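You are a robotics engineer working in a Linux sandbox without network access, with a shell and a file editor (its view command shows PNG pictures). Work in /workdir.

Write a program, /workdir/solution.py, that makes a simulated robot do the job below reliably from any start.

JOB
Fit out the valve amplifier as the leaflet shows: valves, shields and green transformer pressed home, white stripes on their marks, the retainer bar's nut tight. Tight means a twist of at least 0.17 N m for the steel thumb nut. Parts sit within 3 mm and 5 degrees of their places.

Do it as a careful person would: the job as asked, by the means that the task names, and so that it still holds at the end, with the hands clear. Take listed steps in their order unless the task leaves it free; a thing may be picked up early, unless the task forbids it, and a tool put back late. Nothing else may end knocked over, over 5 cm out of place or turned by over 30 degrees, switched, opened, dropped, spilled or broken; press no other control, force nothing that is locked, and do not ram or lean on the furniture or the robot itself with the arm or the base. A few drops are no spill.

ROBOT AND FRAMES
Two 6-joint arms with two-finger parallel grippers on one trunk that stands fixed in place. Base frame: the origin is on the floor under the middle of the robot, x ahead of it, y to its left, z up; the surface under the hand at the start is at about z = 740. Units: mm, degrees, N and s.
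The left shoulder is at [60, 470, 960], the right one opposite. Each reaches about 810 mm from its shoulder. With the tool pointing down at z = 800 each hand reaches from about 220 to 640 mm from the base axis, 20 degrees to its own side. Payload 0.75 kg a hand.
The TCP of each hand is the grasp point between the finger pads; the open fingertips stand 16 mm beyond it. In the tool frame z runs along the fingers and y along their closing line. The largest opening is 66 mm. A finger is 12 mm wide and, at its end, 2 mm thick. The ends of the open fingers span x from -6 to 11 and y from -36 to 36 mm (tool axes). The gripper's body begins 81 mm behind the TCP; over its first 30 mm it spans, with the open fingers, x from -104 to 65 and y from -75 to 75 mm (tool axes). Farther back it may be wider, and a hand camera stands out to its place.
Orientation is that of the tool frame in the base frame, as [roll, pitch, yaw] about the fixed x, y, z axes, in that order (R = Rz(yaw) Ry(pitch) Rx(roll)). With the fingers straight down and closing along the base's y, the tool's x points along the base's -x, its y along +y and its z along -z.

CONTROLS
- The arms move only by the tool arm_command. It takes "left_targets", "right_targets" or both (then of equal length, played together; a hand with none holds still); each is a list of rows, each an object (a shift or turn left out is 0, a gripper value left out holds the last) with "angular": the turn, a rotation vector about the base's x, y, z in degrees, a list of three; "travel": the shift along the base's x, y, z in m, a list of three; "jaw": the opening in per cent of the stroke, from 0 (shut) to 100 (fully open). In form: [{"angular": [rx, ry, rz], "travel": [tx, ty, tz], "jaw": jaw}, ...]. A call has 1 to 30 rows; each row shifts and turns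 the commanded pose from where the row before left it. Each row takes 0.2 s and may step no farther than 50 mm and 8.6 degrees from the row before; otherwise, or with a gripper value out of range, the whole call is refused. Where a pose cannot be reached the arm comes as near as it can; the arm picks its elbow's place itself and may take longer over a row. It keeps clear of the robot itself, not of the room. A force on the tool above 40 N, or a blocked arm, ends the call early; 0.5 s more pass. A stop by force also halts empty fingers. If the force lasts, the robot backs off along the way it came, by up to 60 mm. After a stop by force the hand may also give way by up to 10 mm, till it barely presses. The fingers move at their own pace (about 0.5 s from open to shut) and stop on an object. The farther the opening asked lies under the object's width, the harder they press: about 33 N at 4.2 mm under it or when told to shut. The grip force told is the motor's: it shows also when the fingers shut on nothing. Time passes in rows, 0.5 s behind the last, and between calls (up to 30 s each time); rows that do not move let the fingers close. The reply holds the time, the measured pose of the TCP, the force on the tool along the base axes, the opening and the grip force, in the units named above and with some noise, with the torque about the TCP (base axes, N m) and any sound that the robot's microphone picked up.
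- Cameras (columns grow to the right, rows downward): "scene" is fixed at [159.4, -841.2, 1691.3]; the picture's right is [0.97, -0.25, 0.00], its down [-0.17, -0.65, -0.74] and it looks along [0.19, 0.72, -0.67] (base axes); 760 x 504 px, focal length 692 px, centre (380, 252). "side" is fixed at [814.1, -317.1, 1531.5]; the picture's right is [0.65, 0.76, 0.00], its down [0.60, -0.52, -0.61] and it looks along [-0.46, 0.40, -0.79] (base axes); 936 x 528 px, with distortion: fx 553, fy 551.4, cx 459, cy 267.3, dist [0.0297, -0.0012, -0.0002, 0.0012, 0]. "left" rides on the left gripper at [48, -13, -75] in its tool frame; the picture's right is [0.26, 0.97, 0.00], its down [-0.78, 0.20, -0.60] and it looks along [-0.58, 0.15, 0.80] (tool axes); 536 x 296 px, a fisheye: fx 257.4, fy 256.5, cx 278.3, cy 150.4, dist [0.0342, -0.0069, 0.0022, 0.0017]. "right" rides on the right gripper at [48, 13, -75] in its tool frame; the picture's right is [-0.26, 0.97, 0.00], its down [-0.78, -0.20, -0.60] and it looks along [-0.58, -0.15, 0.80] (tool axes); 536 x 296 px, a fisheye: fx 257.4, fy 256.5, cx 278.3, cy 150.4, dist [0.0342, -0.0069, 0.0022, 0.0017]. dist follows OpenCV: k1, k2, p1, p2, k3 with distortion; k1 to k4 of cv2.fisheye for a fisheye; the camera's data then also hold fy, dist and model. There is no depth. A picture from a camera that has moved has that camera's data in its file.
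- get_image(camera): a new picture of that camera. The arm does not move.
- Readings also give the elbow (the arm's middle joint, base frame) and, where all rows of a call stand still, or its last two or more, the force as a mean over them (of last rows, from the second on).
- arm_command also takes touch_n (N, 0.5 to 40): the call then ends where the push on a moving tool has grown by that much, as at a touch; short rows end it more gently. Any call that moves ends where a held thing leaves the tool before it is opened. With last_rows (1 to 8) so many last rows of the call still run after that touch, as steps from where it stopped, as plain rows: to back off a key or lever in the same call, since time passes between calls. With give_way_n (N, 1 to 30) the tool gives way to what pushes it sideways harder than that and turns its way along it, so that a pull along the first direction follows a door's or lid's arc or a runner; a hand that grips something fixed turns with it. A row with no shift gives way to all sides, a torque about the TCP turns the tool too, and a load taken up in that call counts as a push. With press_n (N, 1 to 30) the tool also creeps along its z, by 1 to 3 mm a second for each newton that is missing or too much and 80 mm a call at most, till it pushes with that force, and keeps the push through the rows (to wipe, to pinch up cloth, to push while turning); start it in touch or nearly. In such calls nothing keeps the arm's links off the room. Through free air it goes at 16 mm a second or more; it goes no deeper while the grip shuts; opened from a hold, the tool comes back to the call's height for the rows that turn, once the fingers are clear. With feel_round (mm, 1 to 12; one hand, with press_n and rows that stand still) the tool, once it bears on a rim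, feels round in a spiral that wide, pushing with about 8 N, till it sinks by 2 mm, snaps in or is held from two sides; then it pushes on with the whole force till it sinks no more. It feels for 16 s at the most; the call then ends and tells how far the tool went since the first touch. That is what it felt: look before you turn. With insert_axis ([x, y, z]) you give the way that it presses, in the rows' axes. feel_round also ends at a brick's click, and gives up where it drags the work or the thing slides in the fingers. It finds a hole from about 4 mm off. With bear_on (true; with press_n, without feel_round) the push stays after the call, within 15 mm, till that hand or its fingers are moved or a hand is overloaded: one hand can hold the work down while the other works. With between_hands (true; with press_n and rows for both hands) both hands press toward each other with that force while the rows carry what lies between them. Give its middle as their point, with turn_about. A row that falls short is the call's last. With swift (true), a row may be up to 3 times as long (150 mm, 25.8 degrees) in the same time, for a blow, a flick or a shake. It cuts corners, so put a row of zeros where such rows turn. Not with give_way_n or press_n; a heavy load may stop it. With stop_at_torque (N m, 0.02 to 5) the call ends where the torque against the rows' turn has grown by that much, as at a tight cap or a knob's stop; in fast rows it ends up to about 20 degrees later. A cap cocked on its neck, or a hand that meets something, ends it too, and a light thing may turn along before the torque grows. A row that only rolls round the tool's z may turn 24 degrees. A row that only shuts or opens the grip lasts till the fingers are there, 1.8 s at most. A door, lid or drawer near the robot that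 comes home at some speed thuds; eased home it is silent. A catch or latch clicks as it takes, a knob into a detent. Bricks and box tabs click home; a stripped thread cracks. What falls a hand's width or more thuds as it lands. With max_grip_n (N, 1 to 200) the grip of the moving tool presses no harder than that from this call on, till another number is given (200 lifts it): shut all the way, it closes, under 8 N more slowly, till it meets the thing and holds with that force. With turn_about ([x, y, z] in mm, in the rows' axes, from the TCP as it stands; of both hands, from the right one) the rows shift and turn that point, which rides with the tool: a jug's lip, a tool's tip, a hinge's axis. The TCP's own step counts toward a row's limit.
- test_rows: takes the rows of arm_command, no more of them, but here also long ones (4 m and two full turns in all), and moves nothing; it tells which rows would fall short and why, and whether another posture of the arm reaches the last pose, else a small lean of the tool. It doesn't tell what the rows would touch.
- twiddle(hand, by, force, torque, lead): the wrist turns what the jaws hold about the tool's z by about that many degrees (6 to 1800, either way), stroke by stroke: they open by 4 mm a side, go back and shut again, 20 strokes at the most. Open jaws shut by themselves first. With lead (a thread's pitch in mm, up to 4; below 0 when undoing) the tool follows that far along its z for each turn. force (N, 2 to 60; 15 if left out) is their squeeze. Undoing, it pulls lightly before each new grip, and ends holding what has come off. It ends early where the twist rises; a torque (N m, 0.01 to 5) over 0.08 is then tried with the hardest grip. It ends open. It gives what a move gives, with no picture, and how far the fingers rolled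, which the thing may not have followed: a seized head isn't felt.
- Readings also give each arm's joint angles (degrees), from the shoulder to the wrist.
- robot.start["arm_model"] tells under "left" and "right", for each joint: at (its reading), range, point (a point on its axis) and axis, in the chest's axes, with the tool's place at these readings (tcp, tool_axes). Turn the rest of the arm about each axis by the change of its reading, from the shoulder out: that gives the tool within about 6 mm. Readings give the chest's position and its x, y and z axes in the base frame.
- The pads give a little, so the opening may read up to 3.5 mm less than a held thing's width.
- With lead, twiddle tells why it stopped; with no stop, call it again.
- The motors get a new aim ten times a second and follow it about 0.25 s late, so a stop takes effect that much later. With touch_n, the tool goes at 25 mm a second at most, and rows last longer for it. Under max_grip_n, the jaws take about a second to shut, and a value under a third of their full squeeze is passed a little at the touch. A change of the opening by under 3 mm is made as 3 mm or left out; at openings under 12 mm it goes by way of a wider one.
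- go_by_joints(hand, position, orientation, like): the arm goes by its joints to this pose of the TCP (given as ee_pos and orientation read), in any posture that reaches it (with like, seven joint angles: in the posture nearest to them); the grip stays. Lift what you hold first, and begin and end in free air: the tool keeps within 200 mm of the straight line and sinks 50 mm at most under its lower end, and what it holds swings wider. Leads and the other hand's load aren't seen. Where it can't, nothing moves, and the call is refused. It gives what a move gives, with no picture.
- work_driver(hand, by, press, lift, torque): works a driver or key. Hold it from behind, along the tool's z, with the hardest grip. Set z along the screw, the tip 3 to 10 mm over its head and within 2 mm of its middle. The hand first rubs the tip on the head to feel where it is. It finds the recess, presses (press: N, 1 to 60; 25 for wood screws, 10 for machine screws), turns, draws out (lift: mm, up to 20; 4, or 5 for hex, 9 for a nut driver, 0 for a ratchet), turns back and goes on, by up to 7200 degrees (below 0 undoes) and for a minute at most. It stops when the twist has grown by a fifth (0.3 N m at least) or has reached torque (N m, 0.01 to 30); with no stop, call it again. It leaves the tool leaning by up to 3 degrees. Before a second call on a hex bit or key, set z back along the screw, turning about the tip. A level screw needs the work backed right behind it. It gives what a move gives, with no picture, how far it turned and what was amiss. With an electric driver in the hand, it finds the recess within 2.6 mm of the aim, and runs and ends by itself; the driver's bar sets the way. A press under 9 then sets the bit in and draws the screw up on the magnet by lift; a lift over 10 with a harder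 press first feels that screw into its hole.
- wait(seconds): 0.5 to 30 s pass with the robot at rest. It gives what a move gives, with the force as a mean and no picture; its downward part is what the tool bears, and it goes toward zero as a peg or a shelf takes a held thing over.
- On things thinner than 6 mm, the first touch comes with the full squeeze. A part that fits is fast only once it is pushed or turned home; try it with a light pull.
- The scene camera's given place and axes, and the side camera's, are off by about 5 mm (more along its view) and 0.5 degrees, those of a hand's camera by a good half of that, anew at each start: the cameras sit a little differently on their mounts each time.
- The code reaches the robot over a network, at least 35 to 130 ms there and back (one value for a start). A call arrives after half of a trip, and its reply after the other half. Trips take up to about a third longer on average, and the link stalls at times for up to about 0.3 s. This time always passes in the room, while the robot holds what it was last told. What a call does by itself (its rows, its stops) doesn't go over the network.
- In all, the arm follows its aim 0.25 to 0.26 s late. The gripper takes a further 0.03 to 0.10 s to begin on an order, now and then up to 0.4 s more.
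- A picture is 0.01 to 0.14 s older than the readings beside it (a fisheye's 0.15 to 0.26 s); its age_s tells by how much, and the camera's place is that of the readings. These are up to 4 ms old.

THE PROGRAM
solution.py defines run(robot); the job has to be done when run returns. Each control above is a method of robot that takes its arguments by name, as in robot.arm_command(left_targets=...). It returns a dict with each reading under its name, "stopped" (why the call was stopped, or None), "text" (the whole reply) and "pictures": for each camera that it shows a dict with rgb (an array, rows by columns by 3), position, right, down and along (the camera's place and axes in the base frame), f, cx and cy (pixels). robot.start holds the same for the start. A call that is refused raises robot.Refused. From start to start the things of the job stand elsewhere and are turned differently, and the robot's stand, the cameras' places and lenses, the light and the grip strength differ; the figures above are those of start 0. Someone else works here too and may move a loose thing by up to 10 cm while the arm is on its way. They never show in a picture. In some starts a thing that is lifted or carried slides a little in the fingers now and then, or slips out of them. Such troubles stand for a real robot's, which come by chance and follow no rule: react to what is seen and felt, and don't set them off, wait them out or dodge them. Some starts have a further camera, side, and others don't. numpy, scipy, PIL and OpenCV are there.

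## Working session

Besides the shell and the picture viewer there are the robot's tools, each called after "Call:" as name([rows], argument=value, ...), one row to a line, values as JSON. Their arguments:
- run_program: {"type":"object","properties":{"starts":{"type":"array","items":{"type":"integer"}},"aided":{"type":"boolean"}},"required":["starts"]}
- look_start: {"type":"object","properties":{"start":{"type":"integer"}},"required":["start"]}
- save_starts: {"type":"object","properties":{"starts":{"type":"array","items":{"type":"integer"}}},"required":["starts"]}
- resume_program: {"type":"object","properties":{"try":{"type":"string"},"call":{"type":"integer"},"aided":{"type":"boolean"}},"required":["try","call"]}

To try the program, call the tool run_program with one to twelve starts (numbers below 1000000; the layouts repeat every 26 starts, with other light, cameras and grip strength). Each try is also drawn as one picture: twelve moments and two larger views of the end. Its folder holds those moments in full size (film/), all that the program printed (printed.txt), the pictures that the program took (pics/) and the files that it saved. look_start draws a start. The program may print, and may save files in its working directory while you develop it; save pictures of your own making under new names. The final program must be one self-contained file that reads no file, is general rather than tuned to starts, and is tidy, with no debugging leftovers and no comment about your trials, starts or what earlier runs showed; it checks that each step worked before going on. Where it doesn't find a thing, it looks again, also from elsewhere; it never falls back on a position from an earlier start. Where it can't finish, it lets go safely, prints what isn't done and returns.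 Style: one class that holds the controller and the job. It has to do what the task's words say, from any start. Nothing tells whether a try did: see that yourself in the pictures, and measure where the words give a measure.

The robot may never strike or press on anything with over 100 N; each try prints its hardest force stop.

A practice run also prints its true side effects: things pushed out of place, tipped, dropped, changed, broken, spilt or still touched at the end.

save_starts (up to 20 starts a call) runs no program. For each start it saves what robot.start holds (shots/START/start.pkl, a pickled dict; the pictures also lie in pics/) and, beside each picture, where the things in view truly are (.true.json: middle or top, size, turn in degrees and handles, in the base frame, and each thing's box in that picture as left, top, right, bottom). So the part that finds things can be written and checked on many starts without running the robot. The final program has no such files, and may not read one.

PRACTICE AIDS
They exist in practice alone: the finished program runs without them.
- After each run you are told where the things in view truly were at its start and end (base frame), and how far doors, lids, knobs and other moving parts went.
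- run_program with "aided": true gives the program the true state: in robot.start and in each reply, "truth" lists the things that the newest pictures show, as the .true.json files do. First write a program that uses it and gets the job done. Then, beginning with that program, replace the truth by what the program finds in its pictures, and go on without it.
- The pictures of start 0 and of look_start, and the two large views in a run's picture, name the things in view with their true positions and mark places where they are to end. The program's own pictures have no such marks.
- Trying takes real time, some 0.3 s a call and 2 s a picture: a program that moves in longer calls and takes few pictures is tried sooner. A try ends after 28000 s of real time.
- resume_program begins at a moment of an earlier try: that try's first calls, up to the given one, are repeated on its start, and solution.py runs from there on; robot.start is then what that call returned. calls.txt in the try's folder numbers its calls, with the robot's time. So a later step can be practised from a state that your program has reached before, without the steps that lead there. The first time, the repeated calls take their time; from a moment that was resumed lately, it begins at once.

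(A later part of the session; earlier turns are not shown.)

```bash
cd /workdir; cat src/35_parts.py src/50_plan.py src/60_grasp.py
```

```text
    # ---------------------------------------------------------------- finding the parts

    @staticmethod
    def outline(kind, eye):
        """For each piece of a thing seen from `eye`: outline points, the ways along and out, and which are exposed."""
        ahead = unit(LOOKS[kind][0][0].mean(0) - eye)
        aside = unit(np.cross(ahead, (0.01, 0.02, 1.0)))
        basis = np.column_stack([aside, np.cross(ahead, aside)])

        def flat(points):
            return (100.0 * (points - eye) @ basis / ((points - eye) @ ahead)[:, None]).astype(np.float32)

        hulls = [points[cv2.convexHull(flat(points), returnPoints=False)[:, 0]] for points, *_ in LOOKS[kind]]
        edges = []
        for hull, (_, name, count, _) in zip(hulls, LOOKS[kind]):
            loop = np.vstack([hull, hull[:1]])
            run = np.append(0.0, np.cumsum(np.linalg.norm(np.diff(flat(loop), axis=0), axis=1)))
            stops = (np.arange(count) + 0.5) * run[-1] / count
            points = np.column_stack([np.interp(stops, run, column) for column in loop.T])
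            along = unit(np.diff(loop, axis=0))[np.searchsorted(run, stops) - 1]
            across = unit(np.cross(along, points - eye))
            across *= np.sign(np.sum(across * (points - hull.mean(0)), axis=1))[:, None]
            exposed = np.full(count, np.ptp(hull[:, 2]) > 0.1 or unit(eye - hull.mean(0))[2] > 0.25)
            for other, look in zip(hulls, LOOKS[kind]):
                if other is not hull and look[1] == name != "any":
                    exposed &= [cv2.pointPolygonTest(flat(other), spot, True) < 0.0 for spot in flat(points + 1.5 * across).tolist()]
            edges.append((points, along, across, exposed))
        return edges

    def consensus(self, views, name, points, share=0.5):
        """A quantile of what the views show of a layer at each point; infinite where none sees it."""
        values = np.full((len(views),) + points.shape[:-1], np.inf, np.float32)
        for row, view in zip(values, views):
            pixels = self.project(view, points)
            seen = (self.sample(self.layer(view, "open"), pixels) > 0.99) & (np.linalg.norm(points - view.place, axis=-1) < 480.0)
            row[seen] = self.sample(self.layer(view, name), pixels[seen])
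        values.sort(0)
        ranks = np.rint(share * np.maximum(np.isfinite(values).sum(0) - 1, 0)).astype(int)
        return np.take_along_axis(values, ranks[None], 0)[0]

    def match(self, views, kind, feet, frames, grain, solids):
        """How clearly the outline of a thing shows in the views at each of these poses."""
        middle = UP * np.vstack([look[0] for look in LOOKS[kind]])[:, 2].max() / 2
        slopes = np.arange(-85.0, 90.0, 10.0) if kind not in ("bar", "rack") else np.full(18, 89.0)
        if kind not in self.outlines:
            self.outlines[kind] = [self.outline(kind, middle + 300.0 * spin(1, -slope)[:, 0]) for slope in slopes]
        middles = feet + frames @ middle
        total, weight = np.zeros(len(feet)), np.full(len(feet), 0.5)
        for view in views:
            far = np.linalg.norm(middles - view.place, axis=1)
            seen = np.flatnonzero((self.sample(self.layer(view, "open"), self.project(view, middles)) > 0.99) & (far < 480.0))
            seen = seen[self.in_sight(view.place, middles[seen], solids)]
            eyes = unit(np.einsum("ni,nij->nj", view.place - middles[seen], frames[seen]))
            bins = np.minimum(np.degrees(np.arcsin(eyes[:, 2])) // 10 + 9, 17).astype(int)
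            facing = frames[seen] @ spin(2, bearing(eyes) * (slopes[0] < 0))
            score, count = np.zeros(len(seen)), np.zeros(len(seen))
            for index, (_, name, _, _) in enumerate(LOOKS[kind]):
                points, _, across, exposed = (np.array(column)[:, ::2] for column in zip(*(edges[index] for edges in self.outlines[kind])))
                pairs = np.concatenate([points - grain * across, points + grain * across], 1)[bins]
                pixels = self.project(view, feet[seen, None] + pairs @ np.swapaxes(facing, 1, 2))
                inside, outside = np.split(self.sample(self.layer(view, name.lstrip("-")), pixels), 2, 1)
                step = np.linalg.norm(inside - outside, axis=2) - 0.05 if name == "any" else (inside - outside) * (-1 if name[0] == "-" else 1)
                usable = exposed[bins] & np.logical_and(*np.split(self.sample(self.layer(view, "open"), pixels) > 0.99, 2, 1))
                score += np.sum(np.clip(step / 0.3, -1.0, 1.0) * usable, axis=1)
                count += usable.sum(1)
            trust = (300.0 / far[seen]) ** 2 / 25.0
            total[seen] += trust * score
            weight[seen] += trust * count
        return total / weight

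    def fit(self, views, kind, foot, frame, spread, reaches=(5, 3, 2), pivot=0.0, solids=None):
        """Fits a thing's pose to its edges, from a guess that may be off by `spread` (shifts and turns about a pivot)."""
        centre = foot + pivot * frame[:, 2]

        def posed(values):
            turn = twist(values[3:])
            return centre + values[:3] + turn @ (foot - centre), turn @ frame

        values, spread = np.zeros(6), np.array(spread, float)
        for reach in reaches:
            place, axes = posed(values)
            tracks, expected = [], 0
            for view in views:
                scale = view.focal[0] / np.linalg.norm(place + axes @ LOOKS[kind][0][0].mean(0) - view.place)
                for (points, along, across, exposed), (_, name, _, slack) in zip(self.outline(kind, (view.place - place) @ axes), LOOKS[kind]):
                    spots = place + points @ axes.T
                    found, normals, clear, shown = self.trace(view, spots, (along @ axes.T, across @ axes.T), name, 0.035, reach + round(slack * scale))
                    exposed = exposed if solids is None else exposed & self.in_sight(view.place, spots, solids)
                    use = clear & exposed
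                    expected += np.sum(shown & exposed)
                    tracks.append((view, points[use], found[use], normals[use] / np.hypot(1.0, 2.0 * slack * scale)))

            def misfit(values):
                place, axes = posed(values)
                return np.concatenate([np.sum((self.project(view, place + points @ axes.T) - found) * normals, axis=1) for view, points, found, normals in tracks])

            values, _, misses = self.adjust(misfit, values, np.zeros(6), spread / 2.0, 0.25 * reach, 2)
        foot, frame = posed(values)
        return Record(foot=foot, frame=frame, share=np.sum(np.abs(misses) < 1.0) / max(expected, 20), change=values)

    @staticmethod
    def grid(xs, ys, height):
        return np.stack([*np.meshgrid(xs, ys, indexing="ij"), np.full((len(xs), len(ys)), height)], -1)

    def find_bench(self, views):
        """Finds the bay between the two tapes, the bench's front edge and the foot of the leaflet."""
        xs, ys = np.arange(200.0, 800.0, 3.0), self.amp[0][1] + np.arange(-480.0, 400.0, 2.0)
        light = np.minimum(self.consensus(views, "light", self.grid(xs, ys, TABLE)), 2.0)
        ridge = np.clip(light - np.maximum(np.roll(light, 6, 1), np.roll(light, -6, 1)), 0.0, 0.2)[(xs > 290) & (xs < 650)].mean(0)
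        pairs = np.interp(ys - BAY_HALF, ys, ridge) + np.interp(ys + BAY_HALF, ys, ridge)
        self.middle = ys[np.argmax(pairs * (np.abs(ys - self.amp[0][1]) < 170.0))]
        bay = light[:, np.abs(ys - self.middle) < 170.0]
        self.front = xs[np.argmax(np.mean(np.abs(bay - 1.0) < 0.22, axis=1) > 0.5)]
        paper = (np.mean(bay > 1.15, axis=1) > 0.3) & (xs > 600.0)
        self.back = xs[paper.argmax()] - 4.0 if paper.any() else 740.0

    def home_in(self, views, kind, foot, frame, step, count, solids):
        """The best match among the poses a few steps aside of this one."""
        tell, steps = TELLTALES[kind][0], step * np.arange(-count, count + 1.0)
        turns = np.arange(-15.0, 16.0, 5.0) if frame[2, 2] < 0.7 else np.arange(-4.0, 5.0, 2.0) if kind == "bar" else np.zeros(1)
        frames = np.tile(spin(2, turns) @ frame, (len(steps) ** 2, 1, 1))
        feet = np.repeat(self.grid(steps, steps, 0.0).reshape(-1, 3), len(turns), axis=0) + foot + tell * (frame[:, 2] - frames[:, :, 2])
        best = self.match(views, kind, feet, frames, max(step, 2.0), solids).argmax()
        return feet[best], frames[best]

    def candidates(self, views, kind, xs, ys, lying, solids):
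        """The best few poses of a kind of thing over a patch of the bench, standing or lying."""
        tell, name, least, grain = TELLTALES[kind]
        if lying:
            levels, frames = [TABLE + SHAPES[kind].radius], spin(2, np.arange(0.0, 360.0, 20.0)) @ spin(1, 90.0)
        else:
            levels = [TABLE + tell + lift for lift in {"bar": [12.0], "shield": [0.0], "nut": [0.0], "rack": [0.0]}.get(kind, [0.0, 12.5])]
            frames = spin(2, np.arange(0.0, 180.0, 6.0) if kind in ("bar", "rack") else np.zeros(1))
        step = grain * (1.5 if lying else 1.0)
        cells = np.array([self.grid(np.arange(*xs, step), np.arange(*ys, step), level) for level in levels])
        values = np.nan_to_num(self.consensus(views, name.lstrip("-"), cells), posinf=float(name[0] == "-"))
        if name[0] == "-":
            values = np.minimum(ndimage.grey_closing(values, (1, 13, 13)), 1.3) - values
        elif kind in ("bar", "rack"):
            values = ndimage.uniform_filter(values, (1, 7, 7))
        cells = cells[(values > least) & (np.minimum(self.distance(cells, solids), self.beside(cells)) > (6.0 if lying else 0.0))]
        frames = np.tile(frames, (len(cells), 1, 1))
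        cells = np.repeat(cells, len(frames) // max(len(cells), 1), axis=0)
        feet = cells - tell * frames[:, :, 2]
        scores, found = self.match(views, kind, feet, frames, grain, solids), []
        while len(found) < 3 + 2 * COUNTS.get(kind, 0) and scores.max(initial=0.0) > 0.12:
            best = scores.argmax()
            scores[np.hypot(*(cells - cells[best]).T[:2]) < 6.0 * grain] = 0.0
            near = [view for view in views if np.linalg.norm(view.place - cells[best]) < 480.0
                    and self.sample(self.layer(view, "open"), self.project(view, cells[best:best + 1]))[0] > 0.99]
            foot, frame = self.home_in(near, kind, feet[best], frames[best], step / 2.5, 2, solids)
            fit = self.fit(near, kind, foot, frame, (3, 3, 2, 2, 2, 5) if lying else (8, 8, 8, 0.2, 0.2, 8), (2, 2) if lying else (3, 2), tell, solids)
            score = self.match(near, kind, fit.foot[None], fit.frame[None], 2.0, solids)[0]
            found.append(Record(kind=kind, foot=fit.foot, frame=fit.frame, score=score, share=fit.share, home=None))
        return found

    def find_parts(self, views, xs, ys):
        """Adds the parts that are still unaccounted for, as far as they show on this patch of the bench."""
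        for kind in ("bar", "green", "large", "shield", "small", "nut"):
            missing = COUNTS[kind] - sum(part.kind == kind for part in self.parts)
            if not missing:
                continue
            solids = self.solids()
            found = self.candidates(views, kind, xs, ys, False, solids)
            if kind == "small" or kind in ("green", "large") and sum(part.score > 0.6 for part in found) < missing:
                found += self.candidates(views, kind, xs, ys, True, solids)
            for part in sorted(found, key=lambda part: -part.score - part.share / 2):
                axis = part.foot + np.linspace(0.45, 0.9, 5)[:, None] * SHAPES[kind].height * part.frame[:, 2]
                apart = self.distance(axis, self.solids()).min() > min(SHAPES[kind].radius, 12.0) - (4.0 if part.frame[2, 2] > 0.7 else 8.0)
                if missing and apart and part.score + part.share / 2 > (0.7 if kind == "nut" else 0.55):
                    part.solid = self.solid_of(kind, part.foot, part.frame)
                    self.parts.append(part)
                    missing -= 1
            for view in views:
                view.layers = {name: view.layers[name] for name in ("open", "grey") if name in view.layers}

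    def find_fixtures(self, views):
        """Finds the rack, and how high the things of the neighbouring bays stand."""
        racks = self.candidates(views, "rack", (self.front + 50.0, self.back - 50.0), (self.middle - 220.0, self.middle + 220.0), False, self.amp_solids())
        for rack in sorted((rack for rack in racks if rack.score > 0.3), key=lambda rack: -rack.score)[:1]:
            self.fixtures.append(np.array([*rack.foot[:2], bearing(rack.frame[:, 0]), 105.0, 55.0, 0.0, TABLE + 22.0]))
        xs, ys, zs = (FIELD_LOW[axis] + FIELD_STEP * np.arange(FIELD_SIZE[axis]) for axis in range(3))
        beside = np.abs(np.abs(ys - self.middle) - BAY_HALF - 110.0) < 90.0
        taken = np.zeros(FIELD_SIZE, bool)
        taken[:, beside, 0] = ((xs > self.front + 10.0) & (xs < self.back))[:, None]
        for level in np.flatnonzero(zs < TABLE + 110.0)[1:]:
            cells = self.grid(xs, ys[beside], zs[level])[taken[:, beside, level - 1]]
            stays = np.zeros(taken[:, beside, level].shape, bool)
            stays[taken[:, beside, level - 1]] = self.consensus(views, "vivid", cells, 0.2) > 0.3
            taken[:, beside, level] = ndimage.binary_opening(stays, np.ones((3, 3)))
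        taken[..., 0] = False
        self.field = (ndimage.distance_transform_edt(~taken) * FIELD_STEP - FIELD_STEP / 2).astype(np.float32)

    def beside(self, points):
        """From each point to the things of the neighbouring bays."""
        cells = np.clip(np.rint((points - FIELD_LOW) / FIELD_STEP), 0, np.array(FIELD_SIZE) - 1).astype(np.int16)
        return self.field[cells[..., 0], cells[..., 1], cells[..., 2]]

    def stripe_signs(self, views, kind, foot, frame, solids=()):
        """For each degree round a keyed part's own axes: how much it looks like the stripe, and how well it is seen."""
        angles = np.arange(360.0)
        total, weight = np.zeros(360), np.zeros(360)
        for view in views:
            for radii, heights in STRIPES[kind]:
                points = foot + (np.array(radii)[..., None] * compass(angles)[:, None] + np.array(heights)[..., None] * UP) @ frame.T
                normals = (compass(angles) if np.ndim(heights) else np.tile(UP, (360, 1))) @ frame.T
                pixels, middles = self.project(view, points), points.mean(1)
                facing = np.sum(normals * unit((view.place - middles) @ (np.eye(3) - np.ndim(heights) * np.outer(frame[:, 2], frame[:, 2]))), axis=1)
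                shade = self.sample(self.layer(view, "light" if kind == "large" else "green"), pixels) * (1.0 if kind == "large" else -1.0)
                inside = ndimage.uniform_filter1d(shade, 7, axis=0, mode="wrap")
                flank = 11 if np.ndim(heights) else 20
                ridge = np.quantile(inside - np.maximum(np.roll(shade, flank, 0), np.roll(shade, -flank, 0)), 0.35, axis=1)
                width = np.linalg.norm(np.roll(pixels, 6, 0) - np.roll(pixels, -6, 0), axis=2).mean(1)
                seen = (self.sample(self.layer(view, "open"), pixels).min(1) > 0.99) & (facing > 0.35) & self.in_sight(view.place, middles, solids)
                trust = seen * np.clip(width / 6.0 - 0.25, 0.0, 1.0) * np.clip(np.linalg.norm(pixels[:, 0] - pixels[:, -1], axis=1) / 12.0, 0.0, 1.0)
                total += trust * np.clip(ridge, -0.3, 0.3)
                weight += trust
        return total, weight

    # ---------------------------------------------------------------- keeping clear

    @staticmethod
    def finger_cloud(gap):
        """Points on the outline of both fingers in the tool frame."""
        points = []
        for z in (16, 11, 5, -2, -10, -19, -28, -37, -46, -56, -66):
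            x0, x1, y0, y1 = (np.interp(-z, -FINGER_SECTIONS[:, 0], column) for column in FINGER_SECTIONS.T[1:])
            points += [(x, gap / 2 + y, z) for x in np.linspace(x0, x1, int((x1 - x0) / 11) + 2) for y in (y0, y1)]
        return np.vstack([points, np.array(points) * (1, -1, 1)])

    @staticmethod
    def body_cloud():
        """Points on the faces of the hand's body in the tool frame."""
        points = []
        for box in HAND_BOXES:
            low, high = np.array(box[::2], float), np.array(box[1::2], float)
            grid = np.stack(np.meshgrid(*(np.linspace(a, b, int((b - a) / 21) + 2) for a, b in zip(low, high))), -1).reshape(-1, 3)
            points.append(grid[np.any((grid == low) | (grid == high), axis=1)])
        return np.vstack(points)

    def solids(self, *without):
        """All that stands on the bench, as rows for `distance`."""
        rows = [part.solid for part in self.parts if not any(part is other for other in without)]
        return np.vstack([self.amp_solids(), *self.fixtures, *rows])

    def room(self, points, solids):
        """Free room round each point: to the solids, the bench and the leaflets behind it."""
        behind = (self.back + 0.4 * (points[..., 2] - TABLE) - points[..., 0]) / 1.08
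        room = np.minimum(np.minimum(points[..., 2] - TABLE + 3.0, behind), 40.0)
        low = points[..., 2] < solids[:, 6].max() + 40.0
        if low.any():
            spots = points[low]
            gaps = np.maximum(np.maximum(spots[:, :2].min(0) - solids[:, :2], solids[:, :2] - spots[:, :2].max(0)), 0.0)
            near = np.linalg.norm(gaps, axis=1) - np.hypot(solids[:, 3], solids[:, 4]) - solids[:, 5] < 40.0
            room[low] = np.minimum(room[low], self.distance(spots, solids[near]))
        return room

    def clearance(self, arm, places, axes, gap, solids, load=None):
        """Least free room of the fingers, a load, the hand and the forearm at each of these poses."""
        fingers = self.finger_cloud(gap)
        cloud = np.vstack([fingers, np.zeros((0, 3)) if load is None else load, self.body])
        margins = np.where(np.arange(len(cloud)) < len(cloud) - len(self.body), 0.0, 6.0)
        room = self.room((places[..., None, :] + cloud @ np.swapaxes(axes, -1, -2)).astype(np.float32), solids) - margins
        wrist = places - axes[..., 2] * HAND
        forearm = wrist[..., None, :] + unit(arm.shoulder + 330.0 * UP - wrist)[..., None, :] * np.array([[20.0], [50.0], [85.0]])
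        return np.minimum(room.min(-1), self.room(forearm - 32.0 * UP, solids).min(-1) - 15.0)

    def path_clearance(self, arm, path):
        """Clearance along a path of joint angles, with what the hand holds."""
        path = np.array([arm.joints, *path])
        fine = [a + (b - a) * share for a, b in zip(path, path[1:]) for share in (0.34, 0.67, 1.0)]
        places, axes = (np.array(column) for column in zip(*(self.tool_pose(arm, joints) for joints in [path[0], *fine])))
        return self.clearance(arm, places, axes, arm.gap, self.solids(arm.holds), arm.holds and arm.holds.cloud)

    def raised(self, arm, joints, height):
        """The same attitude with the tool no lower than this, drawn toward the shoulder as far as the reach asks."""
        place, axes = self.tool_pose(arm, joints)
        place = place + UP * max(height - place[2], 0.0)
        while self.inverse(arm, place, axes)[1] > 580.0:
            place = place + 5.0 * unit((arm.shoulder - place) * (1, 1, 0))
        return place, axes

    def travel(self, arm, goal, rest=0):
        """Goes to these joint angles by the lowest way that keeps clear."""
        for other in self.arms.values():
            if other is not arm and -other.sign * self.tool_pose(other)[0][1] < 400.0:
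                self.retire(other)
        best = (-np.inf, None)
        for height in (0.0, 860.0, 900.0, 935.0, 970.0, 1010.0, 1050.0):
            rise = self.straight(arm, *self.raised(arm, arm.joints, height), 30.0)
            fall = self.straight(arm, *self.raised(arm, goal, height), 30.0, goal)[::-1] + [goal]
            path = rise + self.swing(arm, fall[0], rise[-1]) + fall[1:]
            path = [joints for before, joints in zip([arm.joints] + path, path) if np.abs(joints - before).max() > 1e-3] or [goal]
            room = self.path_clearance(arm, path)
            steps = np.arange(len(room))
            wanted = np.minimum(np.minimum(room[0] - 1.0 + 0.6 * steps, room[-1] - 1.0 + 0.6 * steps[::-1]), 16.0)
            best = max(best, (np.min(room - wanted), path), key=lambda entry: entry[0])
            if best[0] >= 0.0:
                break
        if best[0] < -10.0:
            raise Trouble(f"the {arm.side} arm finds no free way")
        self.follow(arm, best[1], rest=rest)

    def retire(self, arm):
        self.move(arm, *self.raised(arm, arm.joints, 1000.0), 35.0)
        self.park(arm)

    # ---------------------------------------------------------------- choosing grips

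    @staticmethod
    def solid_of(kind, foot, frame):
        shape = SHAPES[kind]
        middle = foot + frame[:, 2] * shape.height / 2
        if kind == "bar":
            return np.array([*middle[:2], bearing(frame[:, 0]), BAR_HALF, shape.radius, 0.0, middle[2] + 4 + BAR_HALF * abs(frame[2, 0])])
        slant = np.hypot(*frame[:2, 2])
        top = middle[2] + abs(frame[2, 2]) * shape.height / 2 + slant * shape.radius
        return np.array([*middle[:2], bearing(frame[:, 2]), slant * max(shape.height - 1.4 * shape.radius, 0.0) / 2, 0.0, shape.radius, top])

    @staticmethod
    def cloud_of(kind):
        """Points on a part's surface in its own frame."""
        shape = SHAPES[kind]
        if kind == "bar":
            return np.array([(x, y, 0.0) for x in np.linspace(-BAR_HALF, BAR_HALF, 9) for y in (-shape.radius, 0.0, shape.radius)])
        return np.vstack([shape.radius * compass(np.arange(0.0, 360.0, 45.0)) + z * UP for z in np.linspace(0.0, shape.height, 5)])

    def grip_table(self, arm, kind, foot, frame, solids, turns=None):
        """Tool poses round a part, by grip, lean and turn, and how well each one suits."""
        shape = SHAPES[kind]
        turns = np.arange(0.0, 360.0, 180.0 if kind == "bar" else 7.5) if turns is None else turns
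        turned = frame @ spin(2, turns)
        spots = np.array([(along, 0.0, height) for along, height in shape.grips])
        axes = np.broadcast_to(turned @ attitude(0.0, LEANS)[:, None], (len(spots), len(LEANS), len(turns), 3, 3))
        places = foot + np.einsum("tij,gj->gti", turned, spots)[:, None] - axes @ (PAD[0], 0.0, shape.depth)
        joints, stretch = self.inverse(arm, places, axes)
        usable = (stretch < 597.0) & (axes[..., 2, 2] < -0.2) & np.all((joints > JOINT_LOW + 6.0) & (joints < JOINT_HIGH - 6.0), axis=-1)
        usable &= (joints[..., 4] > 12.0) & (np.abs(axes[..., 2, 1]) < 0.7)
        merit = np.full(usable.shape, -99.0)
        if usable.any():
            room = self.clearance(arm, places[usable], axes[usable], 2.0 * shape.radius + 11.0, solids)
            body = places[usable][:, None] + self.body @ np.swapaxes(axes[usable], -1, -2)
            room = np.minimum(room, self.distance(body.astype(np.float32), [self.solid_of(kind, foot, frame)]).min(-1) - 3.0)
            merit[usable] = np.minimum(room, 9.0 + 0.1 * room)
            merit -= 0.2 * np.maximum(stretch - 565.0, 0.0) + 0.1 * np.maximum(28.0 - joints[..., 4], 0.0)
            merit -= 0.01 * np.maximum(np.abs(joints[..., 5]) - 90.0, 0.0) + 6.0 * np.abs(axes[..., 2, 1])
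            merit -= (0.02 * np.abs(LEANS - 15.0))[:, None] + 0.5 * np.arange(len(spots))[:, None, None]
        return Record(arm=arm, merit=merit, places=places, axes=axes, turns=turns, foot=foot, frame=frame)

    def grip_tables(self, kind, foot, frame, solids):
        return [self.grip_table(arm, kind, foot, frame, solids) for arm in self.arms.values()]

    @staticmethod
    def best_move(sources, targets):
        """The best grip with which one hand can both take a part and put it."""
        moves = []
        for source, target in zip(sources, targets):
            taking, putting = source.merit.max(-1), target.merit.max(-1)
            merit = 0.9 * np.minimum(taking, putting) + 0.1 * np.maximum(taking, putting)
            index = np.unravel_index(merit.argmax(), merit.shape)
            moves.append(Record(merit=merit[index], arm=source.arm, index=index, source=source, target=target))
        return max(moves, key=lambda move: move.merit)
```

```bash
cd /workdir; cat dev/harness.py dev/lib.py dev/build.py dev/e1.py dev/e13.py dev/t6.py dev/t9.py
```

```text
import pickle, time, traceback, os
np.set_printoptions(precision=2, suppress=True, linewidth=170)
class Spy:
    def __init__(s, robot, first=0):
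        s.r = robot; s.start = robot.start; s.Refused = robot.Refused; s.n = first; s.log = []; s.trace = None; s.truth = robot.start.get('truth')
    def __getattr__(s, name):
        def call(**kw):
            o = getattr(s.r, name)(**kw); s.n += 1
            if 'heard' in o.get('text', ''): print('   HEARD', s.n, [l for l in o['text'].split('\n') if 'heard' in l])
            if s.trace and name == 'arm_command': s.trace(o)
            if o.get('truth'): s.truth = o['truth']
            s.log.append((s.n, name, kw, {k: v for k, v in o.items() if k != 'pictures'}))
            return o
        return call
def slim(F, views):
    for v in views:
        v.layers = {}
def dump(F, name, **extra):
    d = {k: v for k, v in F.__dict__.items() if k != 'robot'}
    class P(pickle.Pickler):
        def reducer_override(self, o):
            if type(o) is Record and hasattr(o, 'layers'):
                st = dict(o.__dict__); st['layers'] = {}; st['rgb'] = np.clip(o.rgb, 0, 255).astype(np.uint8)
                return Record, (), st
            return NotImplemented
    P(open(name + '.pkl', 'wb')).dump(dict(state=d, call=F.robot.n, **extra))
    print('dump', name, 'call', F.robot.n, 't', F.reply['t'])
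def load(robot, path):
    d = pickle.load(open(path, 'rb')); F = Fitter.__new__(Fitter); F.__dict__.update(d['state']); F.robot = Spy(robot, d['call'])
    F.outlines = {}
    if not hasattr(F, 'field'): F.field = np.full(FIELD_SIZE, 99.0, np.float32)
    for a in F.arms.values():
        if not hasattr(a, 'aim'): a.aim = a.joints + a.lead; a.slid = np.zeros(6)
    for v in list(d.get('views', [])) + [s.view for s in F.sightings]:
        if v.rgb is not None: v.rgb = np.clip(np.rint(v.rgb), 0, 255).astype(np.uint8)
    return F, d
def truth_things(s):
    import glob, json
    th = {}
    for f in glob.glob(f'/workdir/shots/{s%26}/pics/*.true.json'):
        for t in json.load(open(f))['things']: th[(t['name'], tuple(t['centre']))] = t
    return list(th.values())
def from_truth(F, s):
    th = truth_things(s); a = [t for t in th if t['name'] == 'valve amplifier'][0]
    off = F.on_amp(0, 1, DECK)[:2] - a['centre'][:2]; F.parts = []; F.fixtures = []; F.body = F.body_cloud(); F.back = 680.
    for t in th:
        k = {'large valve': 'large', 'small valve': 'small', 'green transformer': 'green', 'valve shield': 'shield', 'steel thumb nut': 'nut', 'retainer bar': 'bar'}.get(t['name'])
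        c = np.array(t['centre'], float) + [*off, 0]; z = t['size']
        if k and k != 'bar': F.parts.append(Record(kind=k, c=c, t=t, solid=np.array([*c[:2], 0, 0, 0, z[0] / 2 if t['tilt'] < 45 else 30, t['foot_top_z'][1]])))
        elif k: F.parts.append(Record(kind=k, c=c, t=t, solid=np.array([*c[:2], t['yaw'], z[0] / 2, z[1] / 2, 0, t['foot_top_z'][1]])))
        elif t['name'] != 'valve amplifier': F.fixtures.append(np.array([*c[:2], t['yaw'], z[0] / 2, z[1] / 2, 0, t['foot_top_z'][1]]))
def recal(F):
    old = F.sightings; F.sightings = []
    for g in old: F.add_sighting(F.sight_amp(g.view, F.amp, (4, 2), (4, 2, 1.5)))
    F.calibrate(); F.calibrate()
def near(F, x, y): return min(F.parts, key=lambda p: np.hypot(p.c[0] - x, p.c[1] - y))
def closeup(F, arm, target, turn, lean, dist, off=22):
    target = np.array(target, float); axes = attitude(bearing(target - arm.shoulder) + turn, lean)
    for d in np.arange(dist, 300, 8.):
        place = target - axes @ (d * np.array([-np.sin(np.radians(off)), 0, np.cos(np.radians(off))]) + (48, 0, -75))
        if F.inverse(arm, place, axes)[1] < 580 and F.clearance(arm, place, axes, arm.gap, F.solids(arm.holds), arm.holds and arm.holds.cloud) > 12:
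            return F.joints_for(arm, place, axes)
def show(F, arm, tag=''):
    p, A = F.tool_pose(arm); r = F.reply; s = arm.side
    extra = [l for l in r['text'].split('\n') if not any(k in l for k in ('_ee_pos', '_orientation', '_force', '_torque', '_gripper', 'joint angles', '_elbow', 'chest', 'mean force', 'joints allow', 'stopped in')) and not l.startswith('t:')]
    print(f'{tag:10s} #{F.robot.n} t{r["t"]:.1f} pad', p + A @ PAD, 'lean %.1f roll %.1f head %.1f' % (np.degrees(np.arccos(-A[2, 2])), np.degrees(A[2, 1]), bearing(A[:, 1]) - 90), 'F', np.array(r[s + '_force']), 'tq %.1f %.1f Tz %.2f Tt %.2f' % (*tq_of(F, arm)[1:3], r[s + '_torque'][2], r[s + '_torque'] @ A[:, 2]), 'gap', arm.gap, r[s + '_gripper_force'], r['stopped'] or '', ' | '.join(extra))
def at(point, axes): return np.array(point, float) - axes @ PAD, axes
def lead_for(F, arm, force, point, joints=None):
    joints = arm.joints if joints is None else joints
    _, _, pts, dirs = F.forward(arm, joints + F.offsets(arm, joints))
    tq = np.sum(dirs * np.cross(point - pts, force), axis=1) / 1000
    return tq / STIFFNESS + np.clip(tq / STIFFNESS * 3, -FRICTION, FRICTION)
def tru(F, name):
    F.robot.get_image(camera='side')
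    c = min((F.tool_pose(a)[0] for a in F.arms.values()), key=lambda p: p[2])
    for t in sorted([t for t in F.robot.truth if name in t['name']], key=lambda t: np.linalg.norm(t['centre'] - c))[:1]: print('   truth', t['name'], t['centre'], t['yaw'], t['tilt'], t['foot_top_z'])
def cloud_for(arm, F, c, r, z0, z1):
    p, A = F.tool_pose(arm); pts = np.vstack([F.circle((c[0], c[1], z), r, 8)[0] for z in np.linspace(z0, z1, 5)]); return (pts - p) @ A
def slopes_of(F, arm, point):
    _, _, pts, dirs = F.forward(arm, arm.joints + F.offsets(arm, arm.joints))
    return np.radians(np.cross(dirs, point - pts).T)
def fine_change(F, arm, point, shift):
    S = slopes_of(F, arm, point) * (1, 1, 0, 1, 1, 0)
    return np.linalg.solve(S.T @ S + np.diag([0.05, 0.05, 1, 0.2, 0.05, 1]), S.T @ shift)
def bear(F, arm, point, base, force):
    tq = np.degrees(slopes_of(F, arm, point)).T @ (-UP * force) / 1000
    return base + tq / STIFFNESS + FRICTION * (0, 1, 0, 0, 0, 0)
def true_of(F, name, c):
    F.robot.get_image(camera='side')
    return sorted([t for t in F.robot.truth if name in t['name']], key=lambda t: np.linalg.norm(np.array(t['centre'][:2]) - c[:2]))[0]
def xpick(F, arm, p, heading, lean, h, gap, views, r):
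    c = p.c[:2]; A = attitude(heading, lean); foot, top = p.t['foot_top_z']
    F.travel(arm, F.joints_for(arm, *at([*c, top + 30], A))); F.set_jaw(arm, gap)
    F.move(arm, *at([*c, foot + h], A)); F.settle(arm, PAD, np.array([*c, foot + h])); show(F, arm, 'at'); views.append(F.look(arm))
    F.set_jaw(arm, 0); show(F, arm, 'shut'); views.append(F.look(arm))
    p.cloud = cloud_for(arm, F, c, r, foot, top); arm.holds = p; h = F.spot(arm)[2] - foot
    F.move(arm, *at([*c, foot + h + 60], A)); show(F, arm, 'up'); views.append(F.look(arm))
    return h
def xseek(F, arm, s, G, drop=2.5, calls=8, force=2.5, grow=1.2, r0=1.0):
    base = arm.joints + fine_change(F, arm, s, G - F.spot(arm) - 2.5 * UP)
    F.send(arm, [bear(F, arm, s, base, 1.5)], rest=2); out = [F.spot(arm) - G]; k = 0
    while F.spot(arm)[2] > G[2] - drop and k < calls:
        aims = []
        for u in np.arange(4 * k, 4 * k + 4) + 1:
            ch = fine_change(F, arm, s, (r0 + u / 12 * grow) * compass(np.array(u * 30.)))
            aims.append(bear(F, arm, s, base, force) + ch + np.sign(ch) * FRICTION * (1, 0, 0, 1, 1, 0) * .7)
        F.send(arm, aims); k += 1; out.append(F.spot(arm) - G)
    print('   seek', *[o.round(1) for o in out])
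def xpress(F, arm, s, name, forces=(4, 8, 12, 15, 18, 21, 24, 27, 30)):
    base = arm.joints.copy()
    for f in forces:
        F.send(arm, [bear(F, arm, s, base, f)], rest=2); show(F, arm, f'f{f}')
        if 'heard' in F.reply['text'] or F.reply['stopped']: break
    tru(F, name)
    F.send(arm, [arm.joints], rest=2); show(F, arm, 'relax')
def parts_from_truth(F):
    for p in F.parts:
        t = p.t; p.frame = spin(2, t['yaw']); p.foot = np.array([*p.c[:2], t['foot_top_z'][0]]); p.solid = F.solid_of(p.kind, p.foot, p.frame); p.home = None
def xmove(F, p, foot, frame, views, skip=()):
    so = F.solids(p); src = F.grip_tables(p.kind, p.foot, p.frame, so)
    so2 = F.solids(p, *skip); so2 = so2[(np.hypot(*(so2[:, :2] - foot[:2]).T) > 2) | (so2[:, 6] < 803) | (p.kind == 'bar')]
    dst = F.grip_tables(p.kind, foot, frame, so2); m = F.best_move(src, dst); arm = m.arm; sh = SHAPES[p.kind]
    i, j = m.source.merit[m.index].argmax(), m.target.merit[m.index].argmax()
    P, A = m.source.places[m.index][i], m.source.axes[m.index][i]; P2, A2 = m.target.places[m.index][j], m.target.axes[m.index][j]
    print(p.kind, arm.side, 'merit %.1f' % m.merit, sh.grips[m.index[0]], LEANS[m.index[1]], bearing(A[:, 1]) - 90, bearing(A2[:, 1]) - 90)
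    pad = np.array([PAD[0], 0, sh.depth])
    F.travel(arm, F.joints_for(arm, *F.raised(arm, F.joints_for(arm, P, A), P[2] + sh.height - sh.grips[m.index[0]][1] + 30))); F.set_jaw(arm, 2 * sh.radius + 16); views.append(F.look(arm))
    F.move(arm, P + 6 * UP, A); F.settle(arm, pad, P + A @ pad); show(F, arm, 'at'); views.append(F.look(arm))
    F.set_jaw(arm, 0); show(F, arm, 'shut'); views.append(F.look(arm))
    P, A1 = F.tool_pose(arm); p.cloud = (p.foot + F.cloud_of(p.kind) @ p.frame.T - P) @ A1; arm.holds = p
    p.infoot = (p.foot - P) @ A1; p.infoot[1] = 0
    F.move(arm, *F.raised(arm, arm.joints, P[2] + 50)); views.append(F.look(arm))
    return arm, A2
def xhover(F, arm, p, goal, A, views, name, up=25):
    F.travel(arm, F.joints_for(arm, goal + up * UP - A @ p.infoot, A), rest=2); views.append(F.look(arm))
    F.move(arm, goal + 4 * UP - A @ p.infoot, A); F.settle(arm, p.infoot, goal + 3 * UP, 0.4); show(F, arm, 'near'); views.append(F.look(arm)); tru(F, name)
    return F.spot(arm) - 3 * UP
def xdone(F, arm, p, foot, frame, views, name):
    F.set_jaw(arm, 2 * SHAPES[p.kind].radius + 12); arm.holds = None; p.foot, p.frame = foot, frame; p.solid = F.solid_of(p.kind, foot, frame); views.append(F.look(arm))
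    F.move(arm, *F.raised(arm, arm.joints, p.solid[6] + 40)); tru(F, name); views.append(F.look(arm))
def orbit(F, arm, centre, angle, step=5., rise=0., start=None):
    joints = arm.joints if start is None else start; P, A = F.tool_pose(arm, joints); path = []
    n = int(abs(angle) / step) + 1
    for u in np.arange(1, n + 1) / n:
        R = spin(2, angle * u); joints = F.joints_for(arm, centre + R @ (P - centre) + UP * rise * u, R @ A, joints); path.append(joints)
    return path
def xset(F, arm, p, foot, A, views, name):
    G = xhover(F, arm, p, foot, A, views, name)
    for k in range(4):
        pass; show(F, arm, 'down')
        if F.spot(arm)[2] < G[2] + .7: break
    tru(F, name); F.send(arm, [arm.joints]); xdone(F, arm, p, foot, np.eye(3), views, name)
def xinsert(F, arm, p, q, A, views, name, press=True):
    s = F.on_amp(*q, RIM + 1); G = xhover(F, arm, p, s, A, views, name)
    xseek(F, arm, s, G); show(F, arm, 'sought'); tru(F, name); views.append(F.look(arm))
    if press: xpress(F, arm, s, name)

def tracer(F, arm):
    def t(o):
        keep = (arm.joints, F.reply); F.take_readings(o); show(F, arm, '  .'); arm.joints, F.reply = keep
    F.robot.trace = t

def tq_of(F, arm):
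    P, A, pts, dirs = F.forward(arm, arm.joints); r = F.reply
    return -np.sum(dirs * (np.array(r[arm.side + '_torque']) + np.cross(P - 200 * A[:, 2] - pts, r[arm.side + '_force']) / 1000), 1)
import sys,os,pickle,time,json,glob
sys.path.insert(0,os.path.dirname(os.path.abspath(__file__)))
import build
open('/tmp/core_%d.py'%os.getpid(),'w').write(build.core())
exec(compile(build.core(),'/tmp/core_%d.py'%os.getpid(),'exec'))
from mont import mont
np.set_printoptions(precision=2, suppress=True, linewidth=170)
class Fake:
    Refused=Exception
    def __init__(s,start): s.start=start
def things(s):
    th={}
    for f in glob.glob(f'/workdir/shots/{s%26}/pics/*.true.json'):
        for t in json.load(open(f))['things']: th[(t['name'],tuple(t['centre']))]=t
    return list(th.values())
def draw(view,pts,col=(0,255,255),im=None,k=3):
    if im is None: im=cv2.resize(np.clip(view.rgb,0,255).astype(np.uint8),None,fx=k,fy=k,interpolation=cv2.INTER_CUBIC)
    for p in np.reshape(pts,(-1,2)):
        if np.all(np.abs(p)<5000): cv2.circle(im,tuple(np.rint((p+.5)*k-.5).astype(int).tolist()),1,col,-1)
    return im
exec(open(os.path.dirname(os.path.abspath(__file__))+'/harness.py').read())
def get(path):
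    F,d=load(Fake({}),path); return F,d
def slab(views,O,U,W,ur,vr,res,grid=10,gamma=.65):
    uu,vv=np.meshgrid(np.arange(*ur,res),np.arange(vr[1],vr[0],-res)); P=np.array(O,float)+uu[...,None]*U+vv[...,None]*W; ims=[]
    for v in views:
        uv=Fitter.project(v,P).astype(np.float32); ims.append(cv2.remap(v.rgb,uv[...,0],uv[...,1],cv2.INTER_CUBIC))
    im=(255*np.clip(np.median(ims,0)/255,0,1)**gamma).astype(np.uint8).copy()
    if not grid: return im
    for g in range(int(np.ceil(ur[0]/grid))*grid,int(ur[1]),grid):
        x=int(round((g-ur[0])/res)); cv2.putText(im,str(g),(x-8,12),0,.3,(0,255,255))
        for g2 in range(int(np.ceil(vr[0]/grid))*grid,int(vr[1]),grid): cv2.circle(im,(x,int(round((vr[1]-g2)/res))),1,(0,255,255),-1)
    for g in range(int(np.ceil(vr[0]/grid))*grid,int(vr[1]),grid): cv2.putText(im,str(g),(1,int(round((vr[1]-g)/res))+3),0,.3,(0,255,255))
    return im
def sideview(v,P,w,zr,res,z0=740,**k):
    d=np.r_[P[:2],0]-v.place; U=unit(np.array([d[1],-d[0],0])); return slab([v],[P[0],P[1],z0],U,UP,(-w,w),zr,res,**k)
def save(im,path='/tmp/m.png'): cv2.imwrite(path,np.ascontiguousarray(im[...,::-1]))

KIND={'large valve': 'large', 'small valve': 'small', 'green transformer': 'green', 'valve shield': 'shield', 'steel thumb nut': 'nut', 'retainer bar': 'bar', 'valve rack':'rack','wooden rest':'rest'}
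SURV=sorted(glob.glob('/workdir/runs/03[12]_start*/survey.pkl'),key=lambda p:int(p.split('start')[1].split('/')[0]))
def sno(p): return int(p.split('start')[1].split('/')[0])
def truth_in(F,s):
    th=things(s); a=[t for t in th if t['name']=='valve amplifier'][0]; dy=wrap(bearing(F.amp[1][:,0])-a['yaw']); R=spin(2,dy*.5); out=[]
    for t in th:
        if t['name'] in KIND:
            c=F.on_amp(0,1,0)*(1,1,0)+R@(np.array(t['centre'],float)-[*a['centre'][:2],0]); out.append(Record(kind=KIND[t['name']],c=c,t=t))
    return out
def overlay(v,kind,foot,frame,k=4,pad=14,gamma=.7,pose=None):
    place=v.place
    E=Fitter.outline(kind,(place-foot)@frame); uv=np.vstack([Fitter.project(v,foot+p[x]@frame.T) for p,_,_,x in E])
    im=cv2.resize((255*np.clip(v.rgb/235,0,1)**gamma).astype(np.uint8),None,fx=k,fy=k,interpolation=cv2.INTER_CUBIC); draw(v,uv,(255,0,255),im,k)
    a=np.clip(uv.min(0)-pad,0,None).astype(int)*k; b=np.clip(uv.max(0)+pad,20,None).astype(int)*k
    return im[min(a[1],im.shape[0]-8):b[1],min(a[0],im.shape[1]-8):b[0]]
def crops(F,V,c,n=5,half=55,size=260):
    c=np.array(c,float); L=[]
    for v in V:
        uv=F.project(v,c[None]); 
        if F.sample(F.layer(v,'open'),uv)[0]>.99: L.append((np.linalg.norm(c-v.place),v))
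    out=[]
    for d,v in sorted(L,key=lambda e:e[0])[:n]:
        e=unit(c-v.place); U=unit(np.cross(e,[1,0,0.01])); W=np.cross(U,e)
        out.append(slab([Record(**{**v.__dict__,'rgb':v.rgb.astype(np.float32)})],c,U,W,(-half,half),(-half,half),2*half/size,grid=0,gamma=.75))
    return out
import glob,sys,os
root=os.path.dirname(os.path.abspath(__file__))+'/..'
def core(): return ''.join(open(f).read() for f in sorted(glob.glob(root+'/src/[0-8]*.py')))
if __name__=='__main__':
    tail=open(root+'/dev/harness.py').read()+''.join(open(f).read() for f in sys.argv[1:]) if len(sys.argv)>1 else open(root+'/src/99_run.py').read()
    open(root+'/solution.py','w').write(core().rstrip()+'\n\n\n'+tail)
    compile(open(root+'/solution.py').read(),'solution.py','exec')
def run(robot):
    F = Fitter(Spy(robot)); t = time.time()
    views = F.survey()
    print('amp', F.amp[0], bearing(F.amp[1][:, 0]), len(views), len(F.sightings), F.calibrate().std(), time.process_time())
    import resource; print(resource.getrusage(resource.RUSAGE_SELF).ru_maxrss/1000)
    dump(F, 'survey', views=views)
def run(robot):
    F, d = load(robot, '/workdir/runs/029_start0/on.pkl'); views = []; arm = F.arms['left']; p = arm.holds; A = d['A']
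    F.relax(arm); F.set_jaw(arm, 38); arm.holds = None
    c = F.on_amp(*POST, POST_TOP) + (1.0, 1.6, 0); pad = np.array([3, 0, 12.]); z = 897.5 + 10
    T = F.grip_table(arm, 'nut', np.array([*c[:2], 892.]), np.eye(3), F.solids(p))
    for l in range(14, 26, 1): print(LEANS[l], T.turns[T.merit[0, l] > 0], T.merit[0, l].max().round(1))
    for k in range(26):
        h = bearing(F.tool_pose(arm)[1][:, 1]) - 90
        path = []; n = 16; j = arm.joints
        for u in np.arange(1, n + 1) / n:
            A = attitude(h + wrap(0 - h) * u, 35); j = F.joints_for(arm, np.array([*c[:2], z + 1 + 3 * np.sin(np.pi * u)]) - A @ pad, A, j); path.append(j)
        F.follow(arm, path, rest=1); n0 = F.robot.n; F.settle(arm, pad, np.array([*c[:2], z]), 0.8); e = F.spot(arm, pad) - (*c[:2], z); n0 = F.robot.n - n0
        F.set_jaw(arm, 0); g = arm.gap; out = []
        for part in range(2):
            F.follow(arm, F.orbit(arm, c, -50), rest=1); r = F.reply; A = F.tool_pose(arm)[1]
            out += [r['left_torque'][2], r['left_torque'] @ A[:, 2], *(F.spot(arm, pad) - (*c[:2], z))]
        F.set_jaw(arm, 38)
        t = true_of(F, 'nut', c); z = t['foot_top_z'][0] + 10.3
        print(k, n0, e.round(1), g, np.round(out, 2), t['yaw'], t['centre'], t['foot_top_z'], 'amp', true_of(F, 'amplifier', c)['yaw'] if k % 4 == 0 else '')
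        if k > 2 and abs(wrap(t['yaw'] - yaw)) < 60: break
        yaw = t['yaw']
    dump(F, 'tight', views=[F.look(arm)])
from lib import *
ims=[]
for p in SURV:
    s=sno(p)
    if str(s) not in sys.argv[2:]: continue
    F,d=get(p); V=d['views']; F.outlines={}; T=truth_in(F,s); t=time.process_time(); F.find_bench(V); F.find_fixtures(V); t1=time.process_time()-t
    F.find_parts(V,(F.front+5,F.back-10),(F.middle-290,F.middle+290)); out=[]
    for c in F.parts:
        h=SHAPES[c.kind].height; m=c.foot+c.frame[:,2]*h/2; n=min([t for t in T if t.kind==c.kind],key=lambda t:np.linalg.norm(t.c-m)); e=m-n.c
        out.append('%s%s %.2f %s'%(c.kind[:2],'L%.0f'%bearing(c.frame[:,2]) if c.frame[2,2]<.5 else '',c.score+c.share/2,('%.0f,%.0f,%.0f'%tuple(e) if np.linalg.norm(e)<25 else 'BAD[%.0f %.0f]'%(m[0],m[1]))))
    print(s,len(F.parts),'%.0fs %.0fs'%(t1,time.process_time()-t),len(F.fixtures),' | '.join(out))
from lib import *
for p in SURV:
    s=sno(p); F,d=get(p); V=d['views']; T=truth_in(F,s); out=[]
    for t in T:
        if t.kind in STRIPES:
            foot=t.c.copy(); foot[2]=t.t['foot_top_z'][0]
            near=[v for v in V if np.linalg.norm(v.place-foot)<480 and F.sample(F.layer(v,'open'),F.project(v,t.c[None]))[0]>.99]
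            r=F.fit(near,t.kind,foot,np.eye(3),(8,8,8,.2,.2,.1),(4,3,2)); a,w=F.stripe_signs(near,t.kind,r.foot,r.frame,F.amp_solids())
            sc=ndimage.gaussian_filter1d(a/(w+.5),2,mode='wrap'); b=sc.argmax(); tr=int(t.t['yaw']-90)%360; o=sc.copy(); o[abs(wrap(np.arange(360)-b))<25]=-9
            out.append('%s true %4d w%.1f | err %4d sc %.2f 2nd %.2f'%(t.kind[:2],wrap(tr),w[tr],wrap(b-tr),sc[b],o.max()))
    print(s,'   '.join(sorted(out)))
ims=[]
for p,i,kind in (('019_start0/near',0,'green'),('019_start0/near',3,'green'),('025_start0/done',1,'large'),('025_start0/done',3,'large'),('025_start0/done',4,'large')):
    F,d=get(f'../runs/{p}.pkl'); v=d['views'][i]; c=v.tool[0]+v.tool[1]@PAD
    g=np.stack(np.meshgrid(np.arange(-8,9.),np.arange(-8,9.),np.arange(-75,-25,2.)),-1).reshape(-1,3)+c
    sc=F.match([v],kind,g,np.tile(np.eye(3),(len(g),1,1)),1.5,[]); r=F.fit([v],kind,g[sc.argmax()],np.eye(3),(5,5,5,2,2,.1))
    a,w=F.stripe_signs([v],kind,r.foot,r.frame); sc=ndimage.gaussian_filter1d(a/(w+.5),2,mode='wrap'); b=sc.argmax(); o=sc.copy(); o[abs(wrap(np.arange(360)-b))<25]=-9
    print(kind,r.share,b,sc[b],o.max(),w[b],sc[b-10:b+11:2])
```

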